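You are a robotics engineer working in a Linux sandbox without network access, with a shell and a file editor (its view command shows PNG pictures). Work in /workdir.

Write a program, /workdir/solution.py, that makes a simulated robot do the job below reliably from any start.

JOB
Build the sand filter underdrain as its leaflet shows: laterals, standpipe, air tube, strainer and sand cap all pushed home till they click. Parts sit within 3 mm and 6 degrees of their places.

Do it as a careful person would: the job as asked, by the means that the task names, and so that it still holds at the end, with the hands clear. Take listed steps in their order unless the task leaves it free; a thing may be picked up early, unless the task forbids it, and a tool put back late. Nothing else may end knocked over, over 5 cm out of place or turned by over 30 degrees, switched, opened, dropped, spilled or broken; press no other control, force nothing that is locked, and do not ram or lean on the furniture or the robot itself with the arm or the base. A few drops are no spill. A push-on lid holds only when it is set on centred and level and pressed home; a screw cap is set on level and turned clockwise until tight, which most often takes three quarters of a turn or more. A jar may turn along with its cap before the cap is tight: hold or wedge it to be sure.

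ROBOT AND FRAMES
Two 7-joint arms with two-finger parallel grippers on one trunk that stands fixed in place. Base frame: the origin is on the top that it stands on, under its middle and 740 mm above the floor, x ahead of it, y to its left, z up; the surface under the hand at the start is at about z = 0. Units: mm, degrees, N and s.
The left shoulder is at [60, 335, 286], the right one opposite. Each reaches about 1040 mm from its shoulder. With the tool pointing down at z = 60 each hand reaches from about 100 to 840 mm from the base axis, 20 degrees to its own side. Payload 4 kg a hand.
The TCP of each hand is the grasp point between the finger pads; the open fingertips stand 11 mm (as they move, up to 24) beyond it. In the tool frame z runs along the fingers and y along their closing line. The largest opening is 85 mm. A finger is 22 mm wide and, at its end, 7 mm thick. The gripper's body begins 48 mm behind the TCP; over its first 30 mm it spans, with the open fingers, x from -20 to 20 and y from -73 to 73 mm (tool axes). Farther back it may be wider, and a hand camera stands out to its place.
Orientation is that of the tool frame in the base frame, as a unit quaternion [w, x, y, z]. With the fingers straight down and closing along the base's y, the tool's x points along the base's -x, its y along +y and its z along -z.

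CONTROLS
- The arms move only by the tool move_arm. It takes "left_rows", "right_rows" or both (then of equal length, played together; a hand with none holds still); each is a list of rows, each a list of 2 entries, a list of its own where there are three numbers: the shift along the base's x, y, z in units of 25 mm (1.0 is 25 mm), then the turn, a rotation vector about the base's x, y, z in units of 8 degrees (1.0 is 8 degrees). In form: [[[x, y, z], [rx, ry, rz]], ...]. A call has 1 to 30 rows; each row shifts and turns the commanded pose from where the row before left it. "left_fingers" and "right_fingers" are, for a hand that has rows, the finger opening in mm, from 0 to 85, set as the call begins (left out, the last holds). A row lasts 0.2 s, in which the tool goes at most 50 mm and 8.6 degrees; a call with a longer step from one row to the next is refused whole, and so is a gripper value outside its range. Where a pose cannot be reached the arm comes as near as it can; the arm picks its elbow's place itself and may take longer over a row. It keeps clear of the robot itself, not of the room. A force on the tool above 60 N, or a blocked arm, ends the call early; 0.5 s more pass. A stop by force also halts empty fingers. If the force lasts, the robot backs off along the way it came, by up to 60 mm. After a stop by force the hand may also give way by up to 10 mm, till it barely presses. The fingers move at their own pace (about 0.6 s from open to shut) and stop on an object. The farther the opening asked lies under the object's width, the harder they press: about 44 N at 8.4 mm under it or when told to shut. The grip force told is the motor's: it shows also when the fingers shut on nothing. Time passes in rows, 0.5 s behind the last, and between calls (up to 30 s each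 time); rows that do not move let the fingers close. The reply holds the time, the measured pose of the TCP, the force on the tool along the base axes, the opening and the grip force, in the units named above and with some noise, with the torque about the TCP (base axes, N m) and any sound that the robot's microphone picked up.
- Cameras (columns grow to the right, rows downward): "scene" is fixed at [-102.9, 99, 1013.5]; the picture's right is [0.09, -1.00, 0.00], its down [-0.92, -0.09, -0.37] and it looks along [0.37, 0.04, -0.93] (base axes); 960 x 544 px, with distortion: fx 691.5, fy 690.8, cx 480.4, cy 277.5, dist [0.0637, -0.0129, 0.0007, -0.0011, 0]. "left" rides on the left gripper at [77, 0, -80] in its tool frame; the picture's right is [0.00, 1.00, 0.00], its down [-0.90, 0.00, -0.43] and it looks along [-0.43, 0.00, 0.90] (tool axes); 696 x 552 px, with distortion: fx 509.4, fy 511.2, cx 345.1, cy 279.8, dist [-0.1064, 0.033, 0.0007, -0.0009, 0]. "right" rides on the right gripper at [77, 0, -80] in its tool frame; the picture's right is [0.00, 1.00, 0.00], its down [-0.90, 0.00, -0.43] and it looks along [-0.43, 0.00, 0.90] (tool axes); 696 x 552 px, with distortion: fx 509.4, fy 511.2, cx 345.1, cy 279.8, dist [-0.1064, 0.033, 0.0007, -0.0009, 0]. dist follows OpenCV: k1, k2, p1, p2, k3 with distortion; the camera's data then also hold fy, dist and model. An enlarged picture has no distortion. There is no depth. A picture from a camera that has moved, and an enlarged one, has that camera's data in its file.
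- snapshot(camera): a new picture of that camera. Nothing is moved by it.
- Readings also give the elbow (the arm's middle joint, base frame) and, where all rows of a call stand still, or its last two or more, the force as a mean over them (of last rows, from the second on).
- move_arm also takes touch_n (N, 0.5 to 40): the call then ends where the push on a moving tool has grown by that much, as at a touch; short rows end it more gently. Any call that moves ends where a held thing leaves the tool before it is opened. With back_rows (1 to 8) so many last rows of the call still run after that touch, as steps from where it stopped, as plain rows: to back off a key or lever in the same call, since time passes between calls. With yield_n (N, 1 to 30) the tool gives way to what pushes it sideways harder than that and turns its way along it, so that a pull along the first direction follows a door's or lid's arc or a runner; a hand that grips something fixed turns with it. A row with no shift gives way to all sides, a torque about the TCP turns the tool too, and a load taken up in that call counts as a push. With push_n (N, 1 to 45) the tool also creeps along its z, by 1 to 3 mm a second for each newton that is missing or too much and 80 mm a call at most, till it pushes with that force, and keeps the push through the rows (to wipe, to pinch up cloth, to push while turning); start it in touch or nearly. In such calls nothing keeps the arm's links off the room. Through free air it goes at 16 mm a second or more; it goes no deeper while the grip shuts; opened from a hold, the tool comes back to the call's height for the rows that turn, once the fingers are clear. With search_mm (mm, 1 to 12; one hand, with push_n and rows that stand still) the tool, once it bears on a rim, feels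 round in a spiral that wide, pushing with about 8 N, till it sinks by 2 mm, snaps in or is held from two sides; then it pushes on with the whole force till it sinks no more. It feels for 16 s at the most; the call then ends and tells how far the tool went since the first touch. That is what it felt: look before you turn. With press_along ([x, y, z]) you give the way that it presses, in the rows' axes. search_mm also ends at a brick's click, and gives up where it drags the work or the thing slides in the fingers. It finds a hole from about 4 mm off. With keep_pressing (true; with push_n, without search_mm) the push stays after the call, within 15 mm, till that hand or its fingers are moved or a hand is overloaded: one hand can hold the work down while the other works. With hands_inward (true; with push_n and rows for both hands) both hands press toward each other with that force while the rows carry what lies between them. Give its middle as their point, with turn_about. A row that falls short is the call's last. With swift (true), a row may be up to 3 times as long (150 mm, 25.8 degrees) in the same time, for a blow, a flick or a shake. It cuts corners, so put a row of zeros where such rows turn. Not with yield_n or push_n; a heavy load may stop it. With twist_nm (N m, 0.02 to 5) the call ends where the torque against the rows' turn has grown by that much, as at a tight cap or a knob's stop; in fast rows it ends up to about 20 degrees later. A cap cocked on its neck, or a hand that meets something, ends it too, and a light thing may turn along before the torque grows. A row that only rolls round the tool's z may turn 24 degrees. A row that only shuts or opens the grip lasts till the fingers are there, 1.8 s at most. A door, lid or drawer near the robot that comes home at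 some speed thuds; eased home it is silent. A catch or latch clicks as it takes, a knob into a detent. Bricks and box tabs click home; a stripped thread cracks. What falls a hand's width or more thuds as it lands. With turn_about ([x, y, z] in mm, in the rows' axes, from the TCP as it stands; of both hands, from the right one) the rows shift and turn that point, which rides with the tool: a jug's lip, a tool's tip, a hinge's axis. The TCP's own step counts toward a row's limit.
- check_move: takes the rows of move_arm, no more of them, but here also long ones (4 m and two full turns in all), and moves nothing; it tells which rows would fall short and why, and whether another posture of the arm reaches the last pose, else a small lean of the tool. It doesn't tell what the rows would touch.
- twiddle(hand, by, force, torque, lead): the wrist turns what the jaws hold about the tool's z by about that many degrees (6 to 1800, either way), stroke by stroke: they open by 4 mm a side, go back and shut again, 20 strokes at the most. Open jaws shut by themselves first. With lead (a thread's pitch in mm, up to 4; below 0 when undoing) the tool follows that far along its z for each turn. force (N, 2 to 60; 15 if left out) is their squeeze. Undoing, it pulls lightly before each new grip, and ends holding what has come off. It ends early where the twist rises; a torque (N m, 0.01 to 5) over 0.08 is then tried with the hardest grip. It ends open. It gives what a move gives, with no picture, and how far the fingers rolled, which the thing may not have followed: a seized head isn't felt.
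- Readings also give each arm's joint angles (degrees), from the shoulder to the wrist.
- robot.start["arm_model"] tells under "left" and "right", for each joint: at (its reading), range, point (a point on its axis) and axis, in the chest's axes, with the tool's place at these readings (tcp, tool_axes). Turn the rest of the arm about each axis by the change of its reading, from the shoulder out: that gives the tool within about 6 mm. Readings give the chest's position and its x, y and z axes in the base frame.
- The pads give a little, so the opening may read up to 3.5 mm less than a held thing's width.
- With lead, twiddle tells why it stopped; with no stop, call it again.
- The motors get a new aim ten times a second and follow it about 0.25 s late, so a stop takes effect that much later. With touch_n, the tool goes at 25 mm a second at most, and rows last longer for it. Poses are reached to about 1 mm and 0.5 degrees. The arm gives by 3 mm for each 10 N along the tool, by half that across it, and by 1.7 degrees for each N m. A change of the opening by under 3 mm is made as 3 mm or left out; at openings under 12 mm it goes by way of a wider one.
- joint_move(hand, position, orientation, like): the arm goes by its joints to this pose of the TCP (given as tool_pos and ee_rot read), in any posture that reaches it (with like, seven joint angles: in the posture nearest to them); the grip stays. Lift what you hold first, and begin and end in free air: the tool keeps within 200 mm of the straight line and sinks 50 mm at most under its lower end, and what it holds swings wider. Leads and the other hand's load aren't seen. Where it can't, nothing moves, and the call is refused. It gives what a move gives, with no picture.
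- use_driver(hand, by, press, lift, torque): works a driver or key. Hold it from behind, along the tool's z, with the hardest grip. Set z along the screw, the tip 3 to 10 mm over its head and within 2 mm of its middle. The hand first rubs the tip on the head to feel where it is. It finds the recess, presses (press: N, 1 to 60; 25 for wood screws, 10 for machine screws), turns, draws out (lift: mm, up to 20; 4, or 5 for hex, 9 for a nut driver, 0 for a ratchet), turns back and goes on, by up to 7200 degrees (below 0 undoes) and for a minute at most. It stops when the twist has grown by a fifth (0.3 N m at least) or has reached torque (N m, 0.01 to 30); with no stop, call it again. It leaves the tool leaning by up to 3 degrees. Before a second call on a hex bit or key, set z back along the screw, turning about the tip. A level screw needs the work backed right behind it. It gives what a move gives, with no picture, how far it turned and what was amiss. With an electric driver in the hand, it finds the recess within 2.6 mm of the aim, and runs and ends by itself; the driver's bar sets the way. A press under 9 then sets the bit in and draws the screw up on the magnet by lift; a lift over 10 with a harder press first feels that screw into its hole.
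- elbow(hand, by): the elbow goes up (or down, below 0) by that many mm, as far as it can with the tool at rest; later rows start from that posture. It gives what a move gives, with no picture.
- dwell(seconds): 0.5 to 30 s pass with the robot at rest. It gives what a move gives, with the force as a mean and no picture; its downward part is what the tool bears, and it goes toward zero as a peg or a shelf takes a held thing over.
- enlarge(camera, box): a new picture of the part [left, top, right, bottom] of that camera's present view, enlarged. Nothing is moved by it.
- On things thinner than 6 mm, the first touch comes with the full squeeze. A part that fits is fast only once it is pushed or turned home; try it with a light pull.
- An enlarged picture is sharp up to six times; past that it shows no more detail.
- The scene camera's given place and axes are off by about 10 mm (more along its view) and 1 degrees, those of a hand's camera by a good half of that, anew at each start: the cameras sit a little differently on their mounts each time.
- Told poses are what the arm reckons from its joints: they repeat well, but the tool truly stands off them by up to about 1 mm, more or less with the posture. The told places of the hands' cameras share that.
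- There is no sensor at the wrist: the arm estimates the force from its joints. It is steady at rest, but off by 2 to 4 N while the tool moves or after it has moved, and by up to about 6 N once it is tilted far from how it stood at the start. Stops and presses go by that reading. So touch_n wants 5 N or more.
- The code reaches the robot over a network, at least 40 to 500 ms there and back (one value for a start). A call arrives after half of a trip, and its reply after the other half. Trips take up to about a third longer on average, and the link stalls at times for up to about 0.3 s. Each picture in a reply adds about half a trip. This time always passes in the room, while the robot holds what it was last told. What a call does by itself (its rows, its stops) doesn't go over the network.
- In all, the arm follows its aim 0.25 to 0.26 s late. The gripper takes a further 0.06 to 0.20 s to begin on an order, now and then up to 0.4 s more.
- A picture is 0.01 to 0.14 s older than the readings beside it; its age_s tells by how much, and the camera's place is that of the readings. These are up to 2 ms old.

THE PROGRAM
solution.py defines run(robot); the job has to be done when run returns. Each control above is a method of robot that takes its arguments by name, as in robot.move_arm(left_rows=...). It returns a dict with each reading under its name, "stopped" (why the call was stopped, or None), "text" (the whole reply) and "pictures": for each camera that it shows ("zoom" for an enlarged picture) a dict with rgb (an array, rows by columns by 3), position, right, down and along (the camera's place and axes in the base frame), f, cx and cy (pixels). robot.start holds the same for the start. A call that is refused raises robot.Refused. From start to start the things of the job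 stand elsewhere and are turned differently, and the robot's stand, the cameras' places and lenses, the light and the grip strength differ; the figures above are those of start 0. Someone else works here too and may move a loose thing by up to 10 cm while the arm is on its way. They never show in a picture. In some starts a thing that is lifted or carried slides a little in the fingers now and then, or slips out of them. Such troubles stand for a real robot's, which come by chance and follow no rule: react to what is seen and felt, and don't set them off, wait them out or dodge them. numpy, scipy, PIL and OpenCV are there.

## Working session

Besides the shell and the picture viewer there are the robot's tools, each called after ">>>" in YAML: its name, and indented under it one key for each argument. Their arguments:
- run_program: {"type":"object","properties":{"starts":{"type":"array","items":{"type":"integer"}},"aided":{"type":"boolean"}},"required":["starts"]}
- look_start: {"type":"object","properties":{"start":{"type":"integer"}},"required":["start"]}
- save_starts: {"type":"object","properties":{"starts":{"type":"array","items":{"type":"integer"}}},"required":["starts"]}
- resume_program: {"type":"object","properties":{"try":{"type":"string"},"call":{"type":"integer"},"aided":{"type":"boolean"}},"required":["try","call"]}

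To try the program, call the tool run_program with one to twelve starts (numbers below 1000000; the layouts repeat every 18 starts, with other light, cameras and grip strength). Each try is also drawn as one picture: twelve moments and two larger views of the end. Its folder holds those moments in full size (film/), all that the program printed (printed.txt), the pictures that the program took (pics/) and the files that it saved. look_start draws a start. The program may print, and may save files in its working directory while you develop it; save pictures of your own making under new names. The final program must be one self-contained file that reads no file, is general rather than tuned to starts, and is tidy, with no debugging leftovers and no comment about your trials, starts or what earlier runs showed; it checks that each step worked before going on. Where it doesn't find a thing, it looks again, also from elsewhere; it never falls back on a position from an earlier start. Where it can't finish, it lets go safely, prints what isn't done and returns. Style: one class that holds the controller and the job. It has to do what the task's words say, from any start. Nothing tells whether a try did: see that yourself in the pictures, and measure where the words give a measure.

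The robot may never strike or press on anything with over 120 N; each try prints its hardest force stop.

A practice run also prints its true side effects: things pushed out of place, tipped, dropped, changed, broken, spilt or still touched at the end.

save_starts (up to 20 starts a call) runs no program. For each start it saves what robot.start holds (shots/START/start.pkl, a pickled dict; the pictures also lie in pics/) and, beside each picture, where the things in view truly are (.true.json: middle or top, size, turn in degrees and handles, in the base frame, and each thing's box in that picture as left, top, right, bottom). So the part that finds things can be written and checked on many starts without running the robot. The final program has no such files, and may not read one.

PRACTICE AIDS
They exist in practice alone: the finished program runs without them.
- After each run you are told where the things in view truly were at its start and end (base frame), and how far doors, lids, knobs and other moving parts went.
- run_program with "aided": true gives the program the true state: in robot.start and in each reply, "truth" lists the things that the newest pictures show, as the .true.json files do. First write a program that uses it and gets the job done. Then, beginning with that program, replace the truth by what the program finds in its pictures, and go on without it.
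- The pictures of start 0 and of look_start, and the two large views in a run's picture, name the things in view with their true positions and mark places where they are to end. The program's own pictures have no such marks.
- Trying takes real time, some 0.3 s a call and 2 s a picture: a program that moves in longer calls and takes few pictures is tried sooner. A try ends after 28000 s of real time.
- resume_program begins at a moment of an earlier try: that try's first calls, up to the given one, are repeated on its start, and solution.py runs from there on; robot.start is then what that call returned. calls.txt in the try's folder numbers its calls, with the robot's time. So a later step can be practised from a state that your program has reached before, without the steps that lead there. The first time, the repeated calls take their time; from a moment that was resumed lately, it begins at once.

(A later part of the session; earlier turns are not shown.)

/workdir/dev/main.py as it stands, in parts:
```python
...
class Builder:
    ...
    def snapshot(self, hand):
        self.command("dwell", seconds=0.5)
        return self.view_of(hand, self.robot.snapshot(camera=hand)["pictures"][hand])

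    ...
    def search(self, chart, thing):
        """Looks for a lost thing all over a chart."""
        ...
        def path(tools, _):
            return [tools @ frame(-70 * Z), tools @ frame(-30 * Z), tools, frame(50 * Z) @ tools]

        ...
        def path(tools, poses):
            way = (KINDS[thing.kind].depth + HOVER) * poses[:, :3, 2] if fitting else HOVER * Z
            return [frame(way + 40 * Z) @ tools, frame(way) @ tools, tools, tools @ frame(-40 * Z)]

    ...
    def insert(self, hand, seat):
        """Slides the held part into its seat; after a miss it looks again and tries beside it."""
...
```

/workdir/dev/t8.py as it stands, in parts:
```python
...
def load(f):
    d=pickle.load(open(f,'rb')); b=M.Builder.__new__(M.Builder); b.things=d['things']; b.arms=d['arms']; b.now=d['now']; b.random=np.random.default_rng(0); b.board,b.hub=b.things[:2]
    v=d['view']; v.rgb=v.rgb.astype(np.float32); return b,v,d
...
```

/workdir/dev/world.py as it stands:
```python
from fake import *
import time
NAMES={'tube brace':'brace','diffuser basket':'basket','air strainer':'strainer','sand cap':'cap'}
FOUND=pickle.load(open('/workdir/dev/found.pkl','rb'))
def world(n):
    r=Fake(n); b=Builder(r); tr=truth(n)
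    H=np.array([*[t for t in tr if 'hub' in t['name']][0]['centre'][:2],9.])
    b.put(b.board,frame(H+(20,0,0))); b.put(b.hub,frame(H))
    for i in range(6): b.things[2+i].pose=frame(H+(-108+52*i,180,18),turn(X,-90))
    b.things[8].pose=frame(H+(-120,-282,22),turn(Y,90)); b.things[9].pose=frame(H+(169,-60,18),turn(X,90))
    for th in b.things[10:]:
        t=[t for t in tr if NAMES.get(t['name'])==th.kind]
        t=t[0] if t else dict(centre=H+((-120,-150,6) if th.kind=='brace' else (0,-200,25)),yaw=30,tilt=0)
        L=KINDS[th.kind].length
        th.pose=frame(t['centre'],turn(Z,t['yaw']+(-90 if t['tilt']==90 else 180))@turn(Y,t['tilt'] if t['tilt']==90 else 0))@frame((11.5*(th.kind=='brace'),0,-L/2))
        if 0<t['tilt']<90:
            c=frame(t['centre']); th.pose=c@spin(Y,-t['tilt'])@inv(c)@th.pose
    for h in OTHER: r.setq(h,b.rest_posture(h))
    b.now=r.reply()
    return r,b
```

```bash
cd /workdir; grep -n "drive" runs/022_start3/log.txt | cut -c1-700; echo; grep -h "drive lateral" runs/022_start1*/log.txt | grep silent | cut -c1-700;  grep -h "drive PRESS" runs/022_start1*/log.txt | cut -c1-400; sed -n '490,500p' runs/022_start3/calls.txt | cut -c1-300; ls runs/022_start3/dbg | sed -n '60,110p' | tr '\n' ' '
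```

```text
53: 185  319.2   drive lateral 30 left CLICK end -0.1/30 str 52 : 14.6/1(0.6,1) 11.6/0(0.3,1) 1.2/6(0.7,2) 1.2/10(0.8,1) 1.2/13(0.6,2) 1.0/17(0.6,2) 1.0/21(0.6,2) 1.0/23(0.4,1) 0.8/26(0.4,2) -0.1/30(0.3,1) -0.1/1(0.3,1)
67: 251  423.9   drive lateral 90 left CLICK end -0.2/27 str 59 : 14.5/-0(0.4,1) 12.7/-1(0.6,1) 1.5/5(0.5,1) 1.5/8(0.7,3) 1.3/16(0.6,4) 1.2/21(0.8,6) 1.2/26(0.9,7) -0.1/27(1.1,8) -0.0/0(1.0,1)
92: 346  586.4   drive lateral 210 left CLICK end -0.7/16 str 57 : 14.6/-2(0.9,1) 12.3/-1(0.2,2) 1.1/7(0.6,4) 0.9/10(0.5,5) 0.6/14(0.4,6) -0.5/16(0.3,6) -0.6/0(0.4,4)
105: 414  703.0   drive lateral 270 left CLICK end -1.6/18 str 54 : 15.1/1(0.8,1) 11.8/2(0.6,1) 0.5/6(0.3,2) 0.3/10(0.5,0) 0.2/13(0.3,1) 0.0/17(0.5,1) -1.6/18(0.6,1) -1.6/1(0.7,3)
118: 494  823.6   drive lateral 330 left silent end -6.7/36 str 41 : 14.8/0(0.3,2) 12.4/1(0.7,2) 4.7/5(1.0,2) 4.6/9(1.0,3) 4.6/14(0.9,2) 4.5/19(0.9,2) 4.4/22(0.8,2) 4.2/27(1.0,2) 3.8/30(0.6,2) 3.4/31(0.8,4) 1.7/33(0.4,6) 1.1/34(0.2,5) 0.1/34(0.7,7) -0.1/35(0.9,7) -0.5/36(0.6,8) -1.0/36(0.7,9) -1.7/37(1.0,10) -2.3/38(0.8,10) -2.6/37(1.0,10) -3.2/39(1.1,11) -4.7/38(0.7,12) -6.6/36(1.6,10) -7.5/-2(1.3,3)
124: 542  911.8   drive PRESS 330 right silent end -6.2/1 str 65 : 1.8/1(0.5,1) -0.9/0(0.7,1)
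294: 901 1449.2   drive lateral 159 right silent end 1.4/12 str 49 : 16.3/1(0.3,1) 14.3/2(0.7,1) 12.3/2(0.3,0) 1.8/5(0.7,1) 1.6/9(0.6,1) 1.4/12(0.6,1) 1.8/2(1.1,2)
334: 992 1565.2   drive PRESS 159 right CLICK end -2.0/31 str 53 : 2.2/1(0.5,2) 1.2/4(0.7,1) 0.9/6(0.5,1) 0.6/9(0.7,1) 0.2/13(0.6,1) 0.0/15(0.6,1) -0.3/18(0.8,1) -0.3/21(0.5,1) -0.7/24(1.0,1) -1.0/29(0.7,1) -2.0/31(2.3,5) -1.4/1(1.3,0)

 591  955.0   drive lateral 149 right silent end 0.9/10 str 49 : 14.2/-1(0.1,1) 11.8/-0(0.5,1) 1.0/6(0.4,0) 0.9/10(0.3,1) 1.0/2(0.7,1)
 296  488.2   drive lateral 150 right silent end 0.3/11 str 52 : 14.1/-1(0.4,0) 12.5/-1(0.3,1) 0.8/4(0.5,1) 0.6/9(0.5,1) 0.4/11(0.7,1) 0.7/-0(0.7,1)
 274  379.4   drive lateral 149 right silent end 0.0/10 str 51 : 14.3/-0(0.5,1) 11.8/2(0.4,1) 0.5/6(0.6,1) 0.1/10(0.5,1) 0.4/5(0.5,1)
 490  776.3   drive lateral 150 right silent end 0.5/13 str 50 : 15.0/1(0.4,2) 12.0/2(0.3,2) 9.9/4(0.2,1) 6.6/2(0.2,1) 4.9/4(0.4,0) 1.9/2(0.5,1) 1.4/6(0.0,1) 0.7/8(1.0,1) 0.6/13(0.8,1) 0.7/6(1.3,1)
 590  942.3   drive lateral 210 left silent end 1.2/10 str 91 : 15.5/1(0.7,2) 13.2/2(0.4,2) 1.7/5(0.4,1) 1.3/10(1.0,2) 1.6/1(1.3,1)
 506  834.2   drive lateral 150 right silent end 1.0/12 str 46 : 16.1/0(0.3,1) 14.2/0(0.3,1) 1.4/6(0.1,1) 1.3/9(0.6,2) 1.1/12(0.6,3) 1.4/2(0.8,1)
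 592 1113.9   drive lateral 153 right silent end 0.2/9 str 46 : 14.9/-2(1.5,1) 12.5/-0(0.6,4) 0.4/5(0.4,3) 0.2/9(0.3,4) 0.4/-0(0.6,1)
 504  815.8   drive lateral 149 right silent end 0.7/11 str 49 : 16.2/0(0.5,1) 14.1/0(0.3,1) 1.1/5(0.2,1) 0.7/8(0.3,2) 0.7/11(0.3,2) 0.9/4(0.3,0)
 549  832.1   drive lateral 148 right silent end 1.2/11 str 50 : 14.8/-1(0.7,2) 12.4/0(0.5,3) 1.6/4(0.3,3) 1.3/8(1.1,2) 1.3/11(0.4,2) 1.5/2(0.2,0)
 361  525.0   drive lateral 270 left silent end -6.1/25 str 56 : 15.0/1(0.3,1) 12.5/-0(0.9,1) 1.0/6(0.2,1) 0.9/11(0.3,1) 0.8/14(0.3,2) 0.3/18(0.1,2) 0.1/22(0.0,2) 0.1/27(0.1,3) -0.1/30(0.0,3) -6.2/25(0.5,0) -5.9/2(0.4,0)
 545  793.1   drive lateral 150 right silent end 1.1/12 str 47 : 15.1/1(0.7,0) 12.3/1(0.6,2) 1.5/5(0.4,1) 1.4/9(0.3,2) 1.2/12(0.6,3) 1.5/2(0.5,2)
 638 1030.4   drive PRESS 149 left CLICK end -0.7/25 str 60 : 1.8/4(0.7,2) 1.3/9(0.4,2) 0.8/16(1.3,1) 0.4/20(0.7,2) -0.7/25(2.0,2) 0.0/2(2.5,2)
 332  542.4   drive PRESS 151 right CLICK end 0.1/22 str 47 : 2.3/3(0.3,3) 2.0/4(1.2,1) 1.6/8(0.3,1) 1.4/12(0.8,2) 1.3/14(0.4,4) 0.9/19(0.3,1) 0.5/20(0.7,1) 0.1/22(1.6,1) 0.1/1(1.1,4)
 318  438.4   drive PRESS 149 right CLICK end -1.8/21 str 56 : 1.2/0(0.5,1) 0.9/3(0.2,2) 0.4/7(1.1,2) 0.1/9(0.1,2) -0.3/12(0.7,2) -0.7/16(0.6,1) -1.1/19(0.7,1) -1.8/21(2.9,6) -1.3/2(2.9,2)
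 537  856.3   drive PRESS 151 left CLICK end -0.1/22 str 59 : 2.1/2(0.6,1) 1.5/6(0.7,1) 0.9/12(1.4,2) 0.6/17(0.9,2) -0.1/22(1.6,5) 0.4/2(1.8,2)
 626  998.5   drive PRESS 209 left CLICK end -0.3/30 str 37 : 2.2/6(1.0,0) 1.7/10(0.7,2) 1.3/17(0.6,2) 1.2/21(0.5,2) 1.1/24(0.5,1) 0.5/28(0.5,2) -0.3/30(1.2,4) 0.0/3(2.4,0)
 543  887.9   drive PRESS 150 right CLICK end -1.7/20 str 53 : 1.4/-0(0.1,4) 1.0/3(0.9,3) 0.2/6(0.4,3) -0.0/9(0.3,2) -0.3/12(0.3,2) -0.5/17(0.7,1) -0.7/18(0.3,1) -1.7/20(2.4,4) -1.1/2(2.7,1)
 639 1203.1   drive PRESS 154 left CLICK end -0.6/24 str 61 : 2.0/2(0.2,1) 1.1/8(1.2,2) 0.8/14(0.9,1) 0.4/21(0.8,0) -0.6/24(1.6,4) 0.1/2(2.5,1)
 551  892.0   drive PRESS 151 left CLICK end 1.2/29 str 58 : 3.4/8(0.6,2) 2.9/12(0.8,1) 2.4/17(1.6,1) 2.1/23(0.8,1) 1.2/29(1.6,6) 2.0/4(2.3,3)
 596  909.2   drive PRESS 149 left CLICK end 0.4/26 str 59 : 2.5/3(0.4,0) 2.1/9(0.3,2) 1.5/15(1.1,2) 1.2/22(1.2,1) 0.4/26(0.0,2) 0.5/3(1.2,2)
 413  599.8   drive PRESS 270 right CLICK end 0.4/32 str 56 : 2.8/4(0.3,2) 2.4/11(0.4,2) 1.9/13(0.0,3) 1.6/17(0.5,3) 1.5/24(0.0,1) 0.7/26(0.5,0) 0.4/32(1.2,5) 0.8/2(2.1,1)
 580  839.7   drive PRESS 150 right CLICK end -1.7/12 str 52 : 1.5/-1(0.4,1) 0.3/1(0.5,2) -0.2/5(0.6,1) -0.8/9(0.3,0) -1.1/11(0.7,1) -1.7/12(1.6,1) -1.4/-1(0.4,0)
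490 818.5 s move_arm
491 819.7 s move_arm
492 820.8 s move_arm
493 822.0 s move_arm
494 823.6 s move_arm
495 824.8 s move_arm
496 826.6 s move_arm
497 828.8 s move_arm
498 831.4 s joint_move
499 833.5 s joint_move
500 835.5 s joint_move
0463_align.jpg 0508_track.jpg 0558_track.jpg 0559_settle_lateral.jpg 0560_settle_lateral.jpg 0561_settle_lateral.jpg 0562_settle_lateral.jpg 0565_track.jpg 0566_settle_lateral.jpg 0567_settle_lateral.jpg 0575_settle_lateral.jpg 0583_track.jpg 0584_settle_lateral.jpg 0585_settle_lateral.jpg 0586_settle_lateral.jpg 0587_settle_lateral.jpg 0590_track.jpg 0591_settle_lateral.jpg 0592_settle_lateral.jpg 0604_settle_lateral.jpg 0638.pkl 0647_settle_lateral.jpg 0647_track.jpg 0648_settle_lateral.jpg 0649_settle_lateral.jpg 0650_settle_lateral.jpg 0651_settle_lateral.jpg 0655_track.jpg 0656_settle_lateral.jpg 0657_settle_lateral.jpg 0658_settle_lateral.jpg 0659_settle_lateral.jpg 0664_track.jpg 0665_settle_lateral.jpg 0666_settle_lateral.jpg 0667_settle_lateral.jpg 0668_settle_lateral.jpg 0673_settle_lateral.jpg 0673_track.jpg 0674_settle_lateral.jpg 0675_settle_lateral.jpg 0676_settle_lateral.jpg 0677_settle_lateral.jpg 0680_track.jpg 0681_settle_lateral.jpg 0682_settle_lateral.jpg 0683_settle_lateral.jpg 0684_settle_lateral.jpg 0689_track.jpg 0690_settle_lateral.jpg 0691_settle_lateral.jpg 
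```

View /workdir/runs/022_start3/dbg/0463_align.jpg

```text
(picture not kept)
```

View /workdir/runs/022_start3/dbg/0508_track.jpg

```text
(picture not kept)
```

```bash
cd /workdir; cat > solution.py <<'X'
import sys,os
sys.path.insert(0,'/workdir/dev')
import main as M, harness, numpy as np
M.print=lambda *a:None
def run(robot):
    out=open('log.txt','w')
    def show(tag,rep=None):
        t=robot.snapshot(camera='scene')['truth']
        for x in t:
            if 'lateral' in x['name'] and abs(x['centre'][0]-400)<30 and abs(x['centre'][1]-18)<30 or 'hub' in x['name'] and 'centre' in x:
                print(tag,{k:v for k,v in x.items() if k in('name','centre','tilt','turn')},file=out,flush=True)
        if rep: print('   tool',rep['left_tool_pos'],rep['left_ee_rot'],rep['left_force'],rep['left_width'],file=out,flush=True)
    show('now',robot.start)
X
sed -n '456,480p' runs/022_start3/calls.txt
```

```text
456 779.3 s move_arm
457 780.6 s dwell
458 780.8 s snapshot
459 783.6 s move_arm
460 784.9 s dwell
461 785.8 s move_arm
462 787.1 s dwell
463 787.4 s snapshot
464 788.5 s move_arm
465 789.7 s dwell
466 790.7 s move_arm
467 791.8 s move_arm
468 793.0 s move_arm
469 794.2 s move_arm
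470 795.3 s move_arm
471 796.5 s move_arm
472 797.6 s move_arm
473 798.9 s move_arm
474 800.0 s move_arm
475 801.1 s move_arm
476 802.3 s move_arm
477 803.4 s move_arm
478 804.5 s move_arm
479 805.7 s move_arm
480 806.9 s move_arm
```

>>> resume_program:
  try: "022_start3"
  call: 478
  aided: true

```text
start 3: the program ran to its end; ended at 805 s after 1 calls; force stops 0; side effects: ud hub is still touched; ud lateral4 is still touched; picture: runs/025_start3/film.png
truly, at the start (base frame, mm): tube brace middle [414.0, -52.0, 15.0], turned -17.0 degrees; diffuser basket middle [257.0, -147.0, 34.0], turned 69.0 degrees; slotted lateral middle [212.0, 302.0, 27.0], turned 0.0 degrees; slotted lateral middle [264.0, 302.0, 27.0], turned 0.0 degrees; slotted lateral middle [316.0, 302.0, 27.0], turned 0.0 degrees; slotted lateral middle [368.0, 302.0, 27.0], turned 0.0 degrees; slotted lateral middle [420.0, 302.0, 27.0], turned 0.0 degrees; slotted lateral middle [472.0, 302.0, 27.0], turned 0.0 degrees; grey standpipe middle [320.0, -222.0, 31.0], turned -90.0 degrees; air tube middle [489.0, -116.0, 27.0], turned 180.0 degrees; air strainer middle [184.0, 95.0, 17.0], turned -140.0 degrees; sand cap middle [232.0, -64.0, 18.0], turned 40.0 degrees; underdrain hub middle [320.0, 60.0, 44.0], turned -90.0 degrees; vacuum head leaflet middle [619.0, 390.0, 133.0], turned -90.0 degrees; underdrain board middle [340.0, 60.0, 14.0], turned -90.0 degrees; underdrain leaflet middle [619.0, -40.0, 133.0], turned -90.0 degrees
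truly, at the end (base frame, mm): tube brace middle [396.0, -120.0, 15.0], turned -30.0 degrees; diffuser basket middle [259.0, -144.0, 34.0], turned 69.0 degrees; slotted lateral middle [322.0, 156.0, 39.0], turned 0.0 degrees; slotted lateral middle [243.0, 17.0, 39.0], turned -60.0 degrees; slotted lateral middle [403.0, 110.0, 39.0], turned -60.0 degrees; slotted lateral middle [323.0, -29.0, 39.0], turned -180.0 degrees; slotted lateral middle [408.0, 15.0, 31.0], turned -82.0 degrees; slotted lateral middle [475.0, 305.0, 27.0], turned 0.0 degrees; grey standpipe middle [322.0, -218.0, 31.0], turned -90.0 degrees; air strainer middle [242.0, 194.0, 17.0], turned -90.0 degrees; sand cap middle [234.0, -61.0, 18.0], turned 40.0 degrees; underdrain hub middle [323.0, 64.0, 44.0], turned -90.0 degrees; underdrain board middle [342.0, 63.0, 14.0], turned -90.0 degrees; underdrain leaflet middle [619.0, -40.0, 133.0], turned -90.0 degrees; vacuum head leaflet middle [619.0, 390.0, 133.0], turned -90.0 degrees; teal swim shirt middle [304.0, -419.0, 11.0], its own corners (two of the hem, then the upper outer ends) [[280.0, -299.0, 13.0], [346.0, -301.0, 9.0], [374.0, -388.0, 9.0], [232.0, -386.0, 11.0]], the middle of its top edge [302.0, -294.0, 8.0], 27% lying open
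truly, parts that move: kitchen scale tare button slides from 0 (shut) to 2 (open) mm: -0 at the start, -0 to -0 on the way, -0 at the end
```

```bash
cd /workdir; cat runs/025_start3/log.txt; python3 - <<'E'
import pickle,sys
sys.path.insert(0,'dev')
import main as M
d=pickle.load(open('runs/022_start3/dbg/0463.pkl','rb'))
print([t for t in d['truth'] if 'lateral' in t['name']])
print(d['now'])
E
grep -h "  grip" runs/022_start*/log.txt | awk '{print}' | python3 -c "
import sys,re
for l in sys.stdin:
    m=re.search(r'd \[([^\]]*)\]',l); v=[float(x) for x in m.group(1).split()]
    if max(abs(x) for x in v[:3])>2.5 or max(abs(x) for x in v[3:])>3: print(l.strip()[:150])
" | wc -l; for s in runs/022_start*; do echo $s $(grep -c "left the tool" $s/log.txt) $(grep "  grip" $s/log.txt | python3 -c "
import sys,re
n=0;N=0
for l in sys.stdin:
    m=re.search(r'd \[([^\]]*)\]',l); v=[float(x) for x in m.group(1).split()];N+=1
    if max(abs(x) for x in v[:3])>2.5 or max(abs(x) for x in v[3:])>3: n+=1
print(n,N)"); done
```

```text
now {'name': 'slotted lateral', 'centre': [408.0, 15.0, 31.0], 'tilt': 98}
now {'name': 'underdrain hub', 'centre': [323.0, 64.0, 44.0], 'tilt': 0}
   tool [410.0, 14.3, 51.7] [-0.285, 0.244, 0.924, 0.077] [20.1, -12.1, 1.4] 24.4
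[{'name': 'slotted lateral', 'centre': [322.0, 156.0, 39.0], 'size': [28.0, 28.0, 124.0], 'yaw': 0.0, 'tilt': 90, 'foot_top_z': [20.0, 58.0]}, {'name': 'slotted lateral', 'centre': [243.0, 17.0, 39.0], 'size': [28.0, 28.0, 124.0], 'yaw': -60.0, 'tilt': 90, 'foot_top_z': [21.0, 57.0]}, {'name': 'slotted lateral', 'centre': [403.0, 110.0, 39.0], 'size': [28.0, 28.0, 124.0], 'yaw': -60.0, 'tilt': 90, 'foot_top_z': [23.0, 55.0]}, {'name': 'slotted lateral', 'centre': [323.0, -29.0, 39.0], 'size': [28.0, 28.0, 124.0], 'yaw': -180.0, 'tilt': 90, 'foot_top_z': [22.0, 55.0]}, {'name': 'slotted lateral', 'centre': [422.0, 6.0, 39.0], 'size': [28.0, 28.0, 124.0], 'yaw': -119.0, 'tilt': 90, 'foot_top_z': [22.0, 55.0]}, {'name': 'slotted lateral', 'centre': [475.0, 304.0, 27.0], 'size': [28.0, 28.0, 124.0], 'yaw': 0.0, 'tilt': 90, 'foot_top_z': [11.0, 44.0]}]
{'stopped': None, 'text': 'time_s: 787.1\nleft_tool_pos: [424.9, 4.8, 50.5]\nleft_ee_rot: [-0.289, 0.244, 0.922, 0.079]\nleft_force: [0.1, -3.8, 1.6]\nleft_mean force: [0.16, -3.59, 1.63]\nleft_wrist_torque: [0.25, -0.03, -0.15]\nleft_width: 24.4\nleft_finger_force: 37.6\nleft_joint angles: [23.2, 74.4, -47.5, 50.6, 31.7, 101.2, 150.7]\nleft_elbow: [434.2, 177.2, 404.3]\nright_tool_pos: [321.9, 65.1, 102.3]\nright_ee_rot: [0.002, 0.984, 0.176, 0.001]\nright_force: [-6.4, -9.0, 39.0]\nright_mean force: [-6.51, -8.87, 39.07]\nright_still pressing with: 38\nright_wrist_torque: [-0.5, 0.31, -0.04]\nright_width: 28.1\nright_finger_force: 6.1\nright_joint angles: [56.6, 35.7, 0.3, 97.6, 0.0, 46.8, -36.1]\nright_elbow: [199.9, -128.1, 627.0]\nchest position: [-0.2, 0.2, 285.9]\nchest axes: [[1.0, 0.0, 0.0004], [0.0, 1.0, 0.0001], [-0.0004, -0.0001, 1.0]]', 'time_s': 787.1, 'left_tool_pos': [424.9, 4.8, 50.5], 'left_ee_rot': [-0.289, 0.244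, 0.922, 0.079], 'left_force': [0.1, -3.8, 1.6], 'left_mean force': [0.16, -3.59, 1.63], 'left_wrist_torque': [0.25, -0.03, -0.15], 'left_width': 24.4, 'left_finger_force': 37.6, 'left_joint angles': [23.2, 74.4, -47.5, 50.6, 31.7, 101.2, 150.7], 'left_elbow': [434.2, 177.2, 404.3], 'right_tool_pos': [321.9, 65.1, 102.3], 'right_ee_rot': [0.002, 0.984, 0.176, 0.001], 'right_force': [-6.4, -9.0, 39.0], 'right_mean force': [-6.51, -8.87, 39.07], 'right_still pressing with': 38, 'right_wrist_torque': [-0.5, 0.31, -0.04], 'right_width': 28.1, 'right_finger_force': 6.1, 'right_joint angles': [56.6, 35.7, 0.3, 97.6, 0.0, 46.8, -36.1], 'right_elbow': [199.9, -128.1, 627.0], 'chest position': [-0.2, 0.2, 285.9], 'chest axes': [[1.0, 0.0, 0.0004], [0.0, 1.0, 0.0001], [-0.0004, -0.0001, 1.0]]}
22
runs/022_start112 5 3 30
runs/022_start113 6 0 28
runs/022_start114 7 1 26
runs/022_start116 2 1 27
runs/022_start117 5 0 15
runs/022_start118 3 0 26
runs/022_start119 4 5 28
runs/022_start120 3 0 28
runs/022_start121 4 0 25
runs/022_start122 4 8 34
runs/022_start125 6 2 26
runs/022_start3 2 2 17
```

```bash
cd /workdir; for s in runs/022_start1*; do echo "== $s"; awk '/grasp air tube/{p=1} /==== next_move/{p=0} p' $s/log.txt | grep -E "grip|drive|settle|STOP|TROUB" | cut -c1-250; done; cat dev/t8.py
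```

```text
== runs/022_start112
 723 1169.4   settle air tube 0.93 0.73 [441.   53.5  26.4] [-0. -1.  0.] err [-0.2 -0.5 -0.5] tilt 90.0/90
 737 1192.7   grip [0.92, 0.95] d [ 1.6 -0.7 -1.6  0.1  1.4 -0.1] err [ 1.6 -0.5 -0.3] tilt 1.8/0
 742 1198.8   grip [0.92, 0.93] d [ 0.6 -0.  -0.8 -0.   0.6  0. ] err [ 2.6 -0.7 -0.1] tilt 0.4/2
 751 1209.1   drive air tube v right silent end 15.6/9 str 38 : 16.4/-0(0.4,1) 15.7/3(0.4,1) 15.7/9(0.5,3) 14.8/-1(1.0,1)
 754 1211.4   grip [0.97, 0.98] d [-0.4  0.1  0.4  0.  -0.4 -0. ] err [ 1.6 -0.7  0.6] tilt 0.7/2
 763 1221.8   drive air tube v right silent end 17.0/10 str 39 : 17.0/0(0.6,1) 17.1/4(0.6,1) 17.1/10(0.6,1) 17.1/1(0.7,1)
 766 1224.0   grip [0.95, 0.98] d [-0.9 -0.2  0.8  0.  -0.8 -0. ] err [ 1.8 -1.1 -0.2] tilt 0.9/1
 781 1240.8   drive air tube v right CLICK end -0.1/8 str 39 : 16.1/1(0.7,1) 15.4/4(0.4,1) 10.6/1(1.0,2) 1.3/5(0.7,2) 0.0/8(0.5,2) 0.3/-1(0.7,2)
== runs/022_start113
 680 1109.3   settle air tube 0.94 0.72 [441.    2.7  26.7] [ 0. -1. -0.] err [ 0.2  1.7 -0.4] tilt 90.1/90
 694 1134.8   grip [0.89, 0.94] d [ 1.3  0.1 -1.3 -0.1  1.1  0.1] err [ 0.9 -1.  -0. ] tilt 1.2/0
 699 1141.2   grip [0.86, 0.85] d [-0.  -0.3  0.5  0.1 -0.2 -0.1] err [ 1.7 -0.8  0.4] tilt 0.5/1
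 715 1159.8   drive air tube v right CLICK end 0.7/13 str 37 : 16.6/1(1.5,2) 14.4/1(0.6,2) 2.0/5(0.2,2) 1.5/12(0.1,2) 0.9/13(0.4,2) 0.9/-1(0.4,1)
== runs/022_start114
 681  977.0   settle air tube 0.90 0.69 [469.4 -11.4  32. ] [-0.  -1.  -0.1] err [-0.8 -3.1 -3.1] tilt 94.0/90
 694  998.8   grip [0.87, 0.94] d [ 0.1 -0.2  6.4  0.  -3.6 -0. ] err [ 0.5 -0.7 -0.7] tilt 2.9/3
 699 1004.2   grip [0.9, 0.92] d [ 0.   0.2 -0.1  0.   0.  -0. ] err [ 0.3 -0.8 -0.7] tilt 0.6/0
 715 1020.5   drive air tube v right CLICK end 0.2/12 str 44 : 16.1/-1(0.5,1) 13.8/-0(0.7,1) 1.3/4(0.5,1) 1.2/8(0.8,0) 0.2/12(0.6,1) 0.3/-3(0.3,1)
== runs/022_start116
 708 1136.8   settle air tube 0.91 0.74 [441.5  53.6  26.6] [-0. -1. -0.] err [-0.2  0.6 -0.7] tilt 90.2/90
 722 1160.0   grip [0.91, 0.94] d [ 0.5  1.2 -0.6 -0.1  0.5  0.2] err [ 0.4  0.8 -0.5] tilt 0.7/0
 727 1166.2   grip [0.93, 0.93] d [ 0.  -0.   0.1  0.  -0.  -0. ] err [ 0.   0.9 -0.4] tilt 0.1/1
 744 1185.3   drive air tube v right CLICK end -0.0/17 str 39 : 16.7/1(0.1,2) 14.1/2(0.2,2) 1.5/4(0.3,3) 1.4/9(0.5,4) 1.3/12(0.5,3) 0.0/17(0.2,6) 0.1/2(0.3,1)
== runs/022_start117
== runs/022_start118
 614  969.7   settle air tube 0.94 0.76 [492.5  53.4  26.6] [-0. -1.  0.] err [ 1.2 -0.6 -0.4] tilt 90.0/90
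 627  990.4   grip [0.93, 0.97] d [ 0.8  0.2 -0.6 -0.1  0.6  0.2] err [ 0.9 -0.1  0.2] tilt 0.7/0
 632  996.4   grip [0.96, 0.96] d [-0.  -0.   0.1  0.  -0.  -0. ] err [ 0.8 -0.6  0.2] tilt 0.3/0
 646 1011.7   drive air tube v right CLICK end 0.6/6 str 40 : 16.3/1(0.8,3) 0.7/6(0.6,2) 0.8/2(0.6,1)
== runs/022_start119
 617 1002.0   settle air tube 0.93 0.70 [491.5   3.3  26.3] [ 0. -1.  0.] err [ 1.1  0.3 -0.4] tilt 89.8/90
 630 1025.9   grip [0.8, 0.94] d [ 1.3 -1.8  7.6  0.3 -2.5 -0.3] err [ 0.6 -0.7 -4.8] tilt 3.1/0
 635 1031.8   grip [0.91, 0.9] d [-0.2  0.4  0.1 -0.1 -0.1  0.2] err [ 0.9 -0.2 -5. ] tilt 0.5/3
 645 1043.8   drive air tube v right silent end 11.8/12 str 46 : 16.5/0(0.4,2) 14.1/-0(0.7,2) 12.0/5(0.5,1) 11.9/12(0.3,2) 12.0/1(0.4,2)
 648 1046.3   grip [0.88, 0.9] d [ 3.5 -0.  -4.6  0.   3.4 -0. ] err [ 1.2 -1.2 -1.4] tilt 3.6/3
 664 1064.9   drive air tube v right CLICK end -0.0/14 str 43 : 16.6/0(0.2,2) 14.2/1(0.9,1) 1.2/7(0.6,4) 0.9/11(0.5,3) 0.1/14(0.6,6) 0.1/2(0.5,2)
== runs/022_start120
 726 1369.5   settle air tube 0.91 0.71 [439.4  54.9  26.6] [-0. -1. -0.] err [-1.7 -0.1 -0.6] tilt 90.1/90
 740 1397.7   grip [0.97, 0.97] d [ 0.9  0.2 -1.4  0.1  1.  -0.1] err [ 0.7 -0.1 -1.1] tilt 1.1/0
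 745 1405.3   grip [0.97, 0.97] d [-0.1 -0.1 -0.   0.1 -0.  -0.1] err [ 0.5  0.3 -0.4] tilt 0.3/1
 761 1428.8   drive air tube v right CLICK end 0.2/11 str 39 : 17.1/1(0.5,2) 14.2/-1(0.8,1) 1.2/7(0.3,2) 0.2/11(0.2,1) 0.2/1(0.3,1)
== runs/022_start121
 636 1034.1   settle air tube 0.94 0.79 [441.8  54.4  26.6] [-0. -1. -0.] err [ 0.6  0.4 -0.4] tilt 90.0/90
 650 1059.2   grip [0.95, 0.95] d [-0.5  0.5  0.9 -0.1 -0.6  0.1] err [ 0.2  0.6 -0.6] tilt 0.4/0
 655 1065.5   grip [0.94, 0.94] d [ 0.8 -0.  -1.1  0.   0.8 -0. ] err [ 0.7  0.7 -0.4] tilt 1.3/1
 670 1082.7   drive air tube v right CLICK end -0.2/6 str 39 : 16.9/0(0.8,2) 14.3/1(0.8,1) -0.0/6(0.2,1) 0.1/-1(0.1,0)
== runs/022_start122
 678 1041.9   settle air tube 0.91 0.71 [443.8  50.1  26.5] [-0. -1.  0.] err [ 1.9 -1.9 -0.5] tilt 90.0/90
 692 1064.4   grip [0.89, 0.96] d [ 0.6 -1.5  6.  -0.1 -3.3  0.1] err [-1.6 -0.3 -2.8] tilt 3.6/0
 697 1070.3   grip [0.89, 0.88] d [ 0.3  0.  -0.4  0.1  0.3 -0.1] err [-1.9  0.4 -2.8] tilt 0.8/4
 708 1082.5   drive air tube v right silent end 13.3/13 str 43 : 18.2/-0(0.4,1) 15.9/-1(0.8,1) 13.5/-1(0.5,1) 13.5/3(0.4,2) 13.4/9(0.2,2) 13.2/13(0.4,3) 13.4/-0(0.3,2)
 711 1085.0   grip [0.81, 0.87] d [ 0.3 -0.2 -4.2 -0.1 -1.9  0.1] err [-9.4  1.3 -0. ] tilt 1.4/4
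 724 1099.5   drive air tube v right silent end 7.2/10 str 44 : 16.7/0(0.6,0) 14.7/0(0.9,1) 7.4/6(0.6,4) 7.2/10(1.0,5) 7.2/-0(1.1,1)
 727 1102.2   grip [0.85, 0.87] d [ 0.8  0.5 -0.7 -0.1  0.8  0.1] err [-8.2  2.   8.2] tilt 1.2/6
 738 1114.7   drive air tube v right silent end 13.8/14 str 43 : 17.1/0(0.2,1) 14.1/0(0.3,1) 13.8/4(0.4,1) 13.9/8(0.2,2) 13.8/14(0.2,2) 13.7/3(0.2,1)
 741 1117.1   grip [0.75, 0.81] d [ 1.8  0.1  1.7 -0.1 -5.   0.1] err [-18.1   4.7   5.3] tilt 4.8/5
 750 1127.5   drive air tube v right silent end 16.4/10 str 48 : 18.3/-1(0.5,1) 18.0/3(0.7,3) 17.0/7(0.7,4) 16.4/10(1.2,6) 16.3/2(1.3,2)
 753 1129.8   grip [0.6, 0.92] d [ 2.1  0.4  8.7 -0.1  4.7  0.1] err [-2.5  0.9 -0.6] tilt 5.4/8
 764 1142.4   drive air tube v right silent end 13.3/13 str 44 : 16.5/-1(0.9,1) 14.3/-1(0.4,1) 13.4/3(0.8,1) 13.4/7(0.8,2) 13.4/13(1.1,3) 13.4/-0(1.2,1)
 767 1144.8   grip [0.96, 0.96] d [-0.  -0.9 -0.   0.3  0.  -0.3] err [-3.1  0.1 -1.3] tilt 0.5/3
 777 1156.2   drive air tube v right silent end 14.8/13 str 43 : 16.5/1(0.9,1) 15.0/3(0.5,0) 14.9/8(0.2,1) 14.9/13(0.3,2) 14.9/2(0.5,1)
 780 1158.5   grip [0.96, 0.97] d [ 0.2 -0.2 -0.3  0.1  0.2 -0.1] err [-2.9  0.1 -1. ] tilt 0.5/3
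 790 1169.6   drive air tube v right silent end 15.1/11 str 43 : 16.8/-0(0.2,1) 15.2/0(0.2,1) 15.1/6(0.1,2) 15.2/11(0.2,3) 15.6/-0(0.7,1)
 793 1171.9   grip [0.95, 0.96] d [-0.2  0.2  0.3 -0.  -0.2  0.1] err [-2.2  0.5 -1.8] tilt 0.3/3
 803 1183.0   drive air tube v right silent end 14.5/11 str 43 : 16.4/-1(1.2,2) 14.5/-0(0.3,1) 14.6/5(0.4,2) 14.5/11(0.4,3) 14.6/-0(0.4,2)
 804 1184.1 TROUBLE the air tube does not go in
 814 1201.7   grip [0.95, 0.99] d [-0.2  1.3  0.7 -0.1 -0.3  0.1] err [1.6 0.6 3. ] tilt 89.5/93
 834 1244.7   settle air tube 0.92 0.75 [444.1  47.7  26. ] [-0. -1.  0.] err [ 2.2 -1.3 -0.6] tilt 89.8/90
 848 1266.7   grip [0.92, 0.97] d [ 0.1 -1.2  6.   0.  -3.9 -0. ] err [-2.9 -0.4 -3. ] tilt 4.2/0
 853 1272.5   grip [0.94, 0.95] d [ 0.1  0.1 -0.3  0.1  0.2 -0.1] err [-2.9  0.5 -2.6] tilt 0.3/4
 864 1284.8   drive air tube v right silent end 13.3/12 str 43 : 16.4/0(0.6,1) 14.2/0(0.4,0) 13.4/4(0.8,1) 13.3/8(0.9,2) 13.3/12(1.0,3) 13.4/1(1.1,0)
 867 1287.2   grip [0.94, 0.95] d [ 0.3 -0.2 -0.5  0.1  0.3 -0.1] err [-2.4  0.2 -2.8] tilt 0.4/4
 878 1299.5   drive air tube v right silent end 13.4/12 str 43 : 16.2/0(0.3,2) 13.8/-1(1.2,1) 13.5/2(1.3,1) 13.5/7(1.3,1) 13.4/12(1.3,1) 13.5/-1(1.3,2)
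 881 1302.1   grip [0.93, 0.95] d [-0.   0.1 -0.3  0.   0.1 -0. ] err [-3.1 -0.2 -2.5] tilt 0.5/4
 891 1313.2   drive air tube v right silent end 13.4/9 str 42 : 16.5/2(0.7,1) 13.8/2(1.0,1) 13.5/6(0.2,1) 13.5/9(0.5,3) 13.7/1(1.7,1)
 894 1315.7   grip [0.85, 0.9] d [ 0.3 -0.1 -5.5 -0.   1.8  0. ] err [-3.4  0.1 -0.1] tilt 2.0/4
 910 1333.4   drive air tube v right CLICK end 0.6/14 str 40 : 15.3/0(0.7,0) 1.9/6(0.4,2) 1.8/10(0.4,3) 0.8/14(0.3,6) 0.9/0(0.4,2)
== runs/022_start125
 651  939.7   settle air tube 0.94 0.74 [493.    6.6  26.6] [-0. -1.  0.] err [ 0.2 -1.4 -0.4] tilt 90.0/90
 665  960.9   grip [0.84, 0.98] d [-0.5 -0.6  9.2  0.1 -3.1 -0.1] err [ 1.7 -2.1 -5. ] tilt 3.0/0
 670  966.0   grip [0.86, 0.91] d [ 1.   0.3 -1.6 -0.1  1.   0.2] err [ 1.7 -1.3 -5.1] tilt 1.2/3
 680  975.9   drive air tube v right silent end 12.0/9 str 45 : 18.6/0(0.1,1) 16.5/1(0.2,1) 14.1/1(1.2,2) 12.0/9(0.9,2) 12.3/3(0.1,2)
 683  978.1   grip [0.94, 0.94] d [ 3.4 -0.3 -4.7  0.   3.4 -0. ] err [ 2.9 -2.3 -0.7] tilt 3.5/2
 698  992.7   drive air tube v right CLICK end 0.1/11 str 42 : 18.2/2(0.4,1) 15.9/2(0.7,1) 1.3/7(0.6,3) 0.1/11(0.7,5) 0.1/1(0.6,3)
import pickle,sys,glob,numpy as np,cv2
import main as M
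np.set_printoptions(precision=2,suppress=True,linewidth=200)
def load(f):
    d=pickle.load(open(f,'rb')); b=M.Builder.__new__(M.Builder); b.things=d['things']; b.arms=d['arms']; b.now=d['now']; b.random=np.random.default_rng(0); b.board,b.hub=b.things[:2]
    v=d['view']; v.rgb=v.rgb.astype(np.float32); return b,v,d
if __name__=='__main__':
  for f in ['../runs/018_start3/dbg/0138.pkl','../runs/018_start3/dbg/0181.pkl']:
    b,v,d=load(f)
    fit=b.fit(v,M.KINDS['hub'],M.frame(23*M.Z)@b.hub.pose,(3,3,3,1,1,2)); fit=b.fit(v,M.KINDS['hub'],fit.pose,(3,3,3,1,1,2)); print(fit.share,fit.pose[:3,3])
    tube=fit.pose@M.KINDS['air tube'].seats[0]
    eye=b.eye(v)[:3,3]
    for z in (22,30,40,50):
        c=M.moved(tube,np.array([[0,0,z]]))[0]; side=M.unit(np.cross(tube[:3,2],c-eye)); s=np.arange(-7,7.01,0.05)
        prof=0
        for dz in (-2,-1,0,1,2):
            px=b.project(v,c+dz*tube[:3,2]+s[:,None]*side).astype(np.float32); prof=prof+cv2.remap(v.rgb,px[None],None,cv2.INTER_CUBIC)[0]/5
        g=np.linalg.norm(np.gradient(cv2.GaussianBlur(prof[:,None],None,3)[:,0],axis=0),axis=1)
        l=s[np.argmax(g*(s<-2.5)*(s>-5.5))]; r=s[np.argmax(g*(s>2.5)*(s<5.5))]
        print(z,'dist',round(np.linalg.norm(c-eye)),l.round(2),r.round(2),'w',(r-l).round(2),prof[::20].mean(1).round().astype(int))
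```

```bash
cd /workdir; grep -n -E "basket|TROUB|STOP|recover|Trace|Error" runs/022_start122/log.txt | grep -v "track" | cut -c1-230 | tail -50; cat dev/p2.py; cat dev/p6.py
```

```text
20:  56   87.6   settle basket 0.89 1.00 [ 92.1 106.3  26.4] [-1.  -0.1  0. ] err [0.3 1.7 1.4] tilt 89.9/90
74: 219  330.7   STOP move_arm stopped in row 2 (right hand): the held thing left the tool at [269.4 109.8 102.8]
109: 356  529.1   STOP move_arm stopped in row 6 (right hand): the held thing left the tool at [266.  111.9 112.3]
141: 496  754.2   STOP move_arm stopped in row 4 (right hand): the held thing left the tool at [272.9 114.   99.1]
159: 596  909.2   STOP move_arm stopped in row 2 (right hand): the held thing left the tool at [116.4 194.3  49.6]
206: 804 1184.1 TROUBLE the air tube does not go in
207: 804 1184.1 recover
245: 979 1423.6 fit_part basket
246: 979 1423.6 grasp basket left cost 177 lean 40 q[144  37   0 131  37  51 169]
247: 998 1457.8   settle basket 0.87 1.00 [ 90.9 104.5  25.9] [-1.  -0.1  0. ] err [-0.8 -0.2  0.9] tilt 89.9/90
249:1004 1467.2 TROUBLE the left arm finds no free way
250:1004 1467.2 recover
252:1007 1476.7 TROUBLE in recover the left arm finds no free way
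253:1007 1476.7 recover
255:1010 1489.5 TROUBLE in recover the left arm finds no free way
256:1010 1489.5 recover
258:1012 1500.0 TROUBLE in recover the left arm finds no free way
267:1046 1565.5 TROUBLE the board with the hub is not to be seen
268:1046 1565.5 recover
269:1048 1568.7 Traceback (most recent call last):
279:  File "/workdir/dev/harness.py", line 98, in recover
282:  File "/workdir/dev/main.py", line 1533, in recover
291:ValueError: matmul: Input operand 0 does not have enough dimensions (has 0, gufunc core with signature (n?,k),(k,m?)->(n?,m?) requires 1)
293:1048 1568.7 END cpu 102 undone ['basket', 'strainer', 'cap']
from world import *
import sys
def dry(n,weak):
    r,b=world(n); log=[]
    def grasp(thing,way):
        b.take_turn(way,KINDS[thing.kind].width+b.play); thing.last=way.pose
        b.slide(way.hand,way.pose@way.grip); b.set_fingers(way.hand,KINDS[thing.kind].width)
        b.arms[way.hand].load,thing.grip,thing.pose=thing,inv(way.grip),None; b.slide(way.hand,frame(50*Z)@b.tool(way.hand))
        log.append(f"{thing.kind[:5]}:{way.hand[0]}{np.degrees(np.arcsin(-way.grip[2,2])):.0f}/{way.cost:.0f}"+'T'*(b.play<10))
    def drive(hand,home,axis,depth,limit):
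        b.slide(hand,home); st=b.strength(hand,b.joints(hand)[None],axis[None])[0]; th=b.arms[hand].load
        if not th: log.append(f"p:{hand[0]}{np.degrees(np.arcsin(np.clip(-b.tool(hand)[:3,2]@axis,-1,1))):.0f}")
        log[-1]+=(f">{np.degrees(np.arctan2(axis[1],axis[0]))%360:.0f}" if axis[2]<.5 else '')+f"({min(st,99):.0f})"+('WEAK' if axis[2]<.5 and not held[0] else '')
        b.clicked=not th or (not weak and limit>20 and (axis[2]>.5 or held[0])); held[0]=0; return 0,50
    held=[0]; hh=b.hold_hub
    def hold_hub(h,o): hh(h,o); held[0]=1
    b.hold_hub=hold_hub
    pd=b.put_down
    def put_down(hand,g,p):
        th=b.arms[hand].load; pd(hand,g,p); log[-1]+=f">P{(th.pose-b.hub.pose)[:2,3].round().astype(int)}"
    b.grasp,b.drive,b.put_down=grasp,drive,put_down
    b.measure_grip=b.measure_seat=lambda *a:None; b.snapshot=lambda h:None
    b.look_over=lambda h:(b.rest(OTHER[h]),b.aim_camera(h,np.array(VIEWPOINTS[0][0]),560,(0,20,-20),SLANTS))
    rt=b.route
    def route(hand,goal):
        try: return rt(hand,goal)
        except Trouble:
            import traceback; ends=np.array([b.joints(hand),goal]); g=b.gaps(hand,ends,b.carried_balls(hand),b.solids())
            print('NOWAY',[f.name for f in traceback.extract_stack()[-5:-1]],hand,ends.round(),g.min(1),g.argmin(1),b.forward(hand,ends)[0][:,:3,3],b.forward(hand,ends)[0][:,:3,2],'other',b.joints(OTHER[hand]).round(),b.tool(OTHER[hand])[:3,3])
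            print(b.gaps(hand,np.linspace(*ends,20),b.carried_balls(hand),b.solids()).min(1)); raise
    b.route=route
    t0=time.time()
    for _ in range(35):
        if not b.pending(): break
        try: b.next_move()
        except Trouble as e: log.append("TROUBLE "+str(e)); pickle.dump({k:v for k,v in b.__dict__.items() if not callable(v) and k!='robot'},open(f'/tmp/tr{n}.pkl','wb')); b.setbacks+=2; b.shunned+=[b.chosen]; assert b.setbacks<7
        else: b.setbacks,b.shunned=0,[]
    print(n,f'sim {r.t:.0f} cpu {time.time()-t0:.0f}',' '.join(log),flush=True)
for n in map(int,sys.argv[2:]): dry(n,int(sys.argv[1]))
from world import *
import sys
def state(f,n):
    r,b=world(n); st=pickle.load(open(f,'rb'))['b']; b.__dict__.update(st)
    for t in b.things:
        if t.seat is not None and t.kind!='hub': t.seat=min(M.KINDS[t.kind].seats,key=lambda s:np.abs(s-t.seat).sum())
    return r,b
def why(b,th,grips,play=14):
    sh=KINDS[th.kind]; pen,G=b.tool_poses(grips,sh.width); starts=b.same_poses(th.kind,th.pose); balls=hand_balls(sh.width,play); S=b.solids(th)
    for g in G:
        T=starts@g; T=T[(np.abs(T[:,2,1])<.75)&(T[:,2,2]<.1)]
        if not len(T): continue
        P=np.stack([T@frame(-70*Z),T@frame(-30*Z),T,frame(50*Z)@T],1)
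        gaps=distance(S,moved(P,balls[:,:3]),balls[:,3]+20)-balls[:,3]; m=gaps.min((1,2)); k=m.argmax(); st,bl=np.unravel_index(gaps[k].argmin(),gaps[k].shape)
        j=np.argmin([distance([s],moved(P[k,st],balls[bl,:3][None]),100)[0] for s in S])
        o=f'best {m[k]:5.1f} n{(m>.5).sum()} stage{st} ball{balls[bl].round()} s{j}'
        for h in OTHER:
            i,q=b.postures(h,T[m>.5]) if (m>.5).any() else ([],[])
            o+=f' {h[0]}{len(q)}:'+(f'{b.gaps(h,q,balls[balls[:,3]>20],S,b.rest_posture(OTHER[h])).min(1).max():4.0f}' if len(q) else '    ')
            o+=f'/{len(b.stations(h,P,balls,S,b.rest_posture(OTHER[h]))[0])}'
        print(T[k,:3,2].round(1),T[k,:3,0].round(1),o)
if __name__=='__main__':
    r,b=state('../runs/020_start4/dbg/state_0148.pkl',4); th=b.things[-1]; print(th.pose); sh=KINDS['cap']
    why(b,th,[*sh.grips,*sh.turning_grips])
    r,b=state('../runs/020_start5/dbg/state_0072.pkl',5); th=b.things[-4]; print(th.pose); sh=KINDS['brace']
    why(b,th,[*sh.grips,*sh.turning_grips])
```

```bash
cd /workdir/dev; cat world.py; ls ../runs/022_start122/dbg/state*; grep -E "^(98|99|100|101)[0-9] " ../runs/022_start122/moves.txt | head -30; ls ../runs/022_start122
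```

```text
from fake import *
import time
NAMES={'tube brace':'brace','diffuser basket':'basket','air strainer':'strainer','sand cap':'cap'}
FOUND=pickle.load(open('/workdir/dev/found.pkl','rb'))
def world(n):
    r=Fake(n); b=Builder(r); tr=truth(n)
    H=np.array([*[t for t in tr if 'hub' in t['name']][0]['centre'][:2],9.])
    b.put(b.board,frame(H+(20,0,0))); b.put(b.hub,frame(H))
    for i in range(6): b.things[2+i].pose=frame(H+(-108+52*i,180,18),turn(X,-90))
    b.things[8].pose=frame(H+(-120,-282,22),turn(Y,90)); b.things[9].pose=frame(H+(169,-60,18),turn(X,90))
    for th in b.things[10:]:
        t=[t for t in tr if NAMES.get(t['name'])==th.kind]
        t=t[0] if t else dict(centre=H+((-120,-150,6) if th.kind=='brace' else (0,-200,25)),yaw=30,tilt=0)
        L=KINDS[th.kind].length
        th.pose=frame(t['centre'],turn(Z,t['yaw']+(-90 if t['tilt']==90 else 180))@turn(Y,t['tilt'] if t['tilt']==90 else 0))@frame((11.5*(th.kind=='brace'),0,-L/2))
        if 0<t['tilt']<90:
            c=frame(t['centre']); th.pose=c@spin(Y,-t['tilt'])@inv(c)@th.pose
    for h in OTHER: r.setq(h,b.rest_posture(h))
    b.now=r.reply()
    return r,b
../runs/022_start122/dbg/state_0042.pkl
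../runs/022_start122/dbg/state_0087.pkl
../runs/022_start122/dbg/state_0117.pkl
../runs/022_start122/dbg/state_0148.pkl
../runs/022_start122/dbg/state_0220.pkl
../runs/022_start122/dbg/state_0287.pkl
../runs/022_start122/dbg/state_0357.pkl
../runs/022_start122/dbg/state_0427.pkl
../runs/022_start122/dbg/state_0497.pkl
../runs/022_start122/dbg/state_0551.pkl
../runs/022_start122/dbg/state_0599.pkl
../runs/022_start122/dbg/state_0664.pkl
../runs/022_start122/dbg/state_0818.pkl
../runs/022_start122/dbg/state_0912.pkl
../runs/022_start122/dbg/state_0973.pkl
../runs/022_start122/dbg/state_1012.pkl
calls.txt
dbg
film
film.png
log.txt
pics
printed.txt
solution.pygrep: ../runs/022_start122/moves.txt: No such file or directory
```

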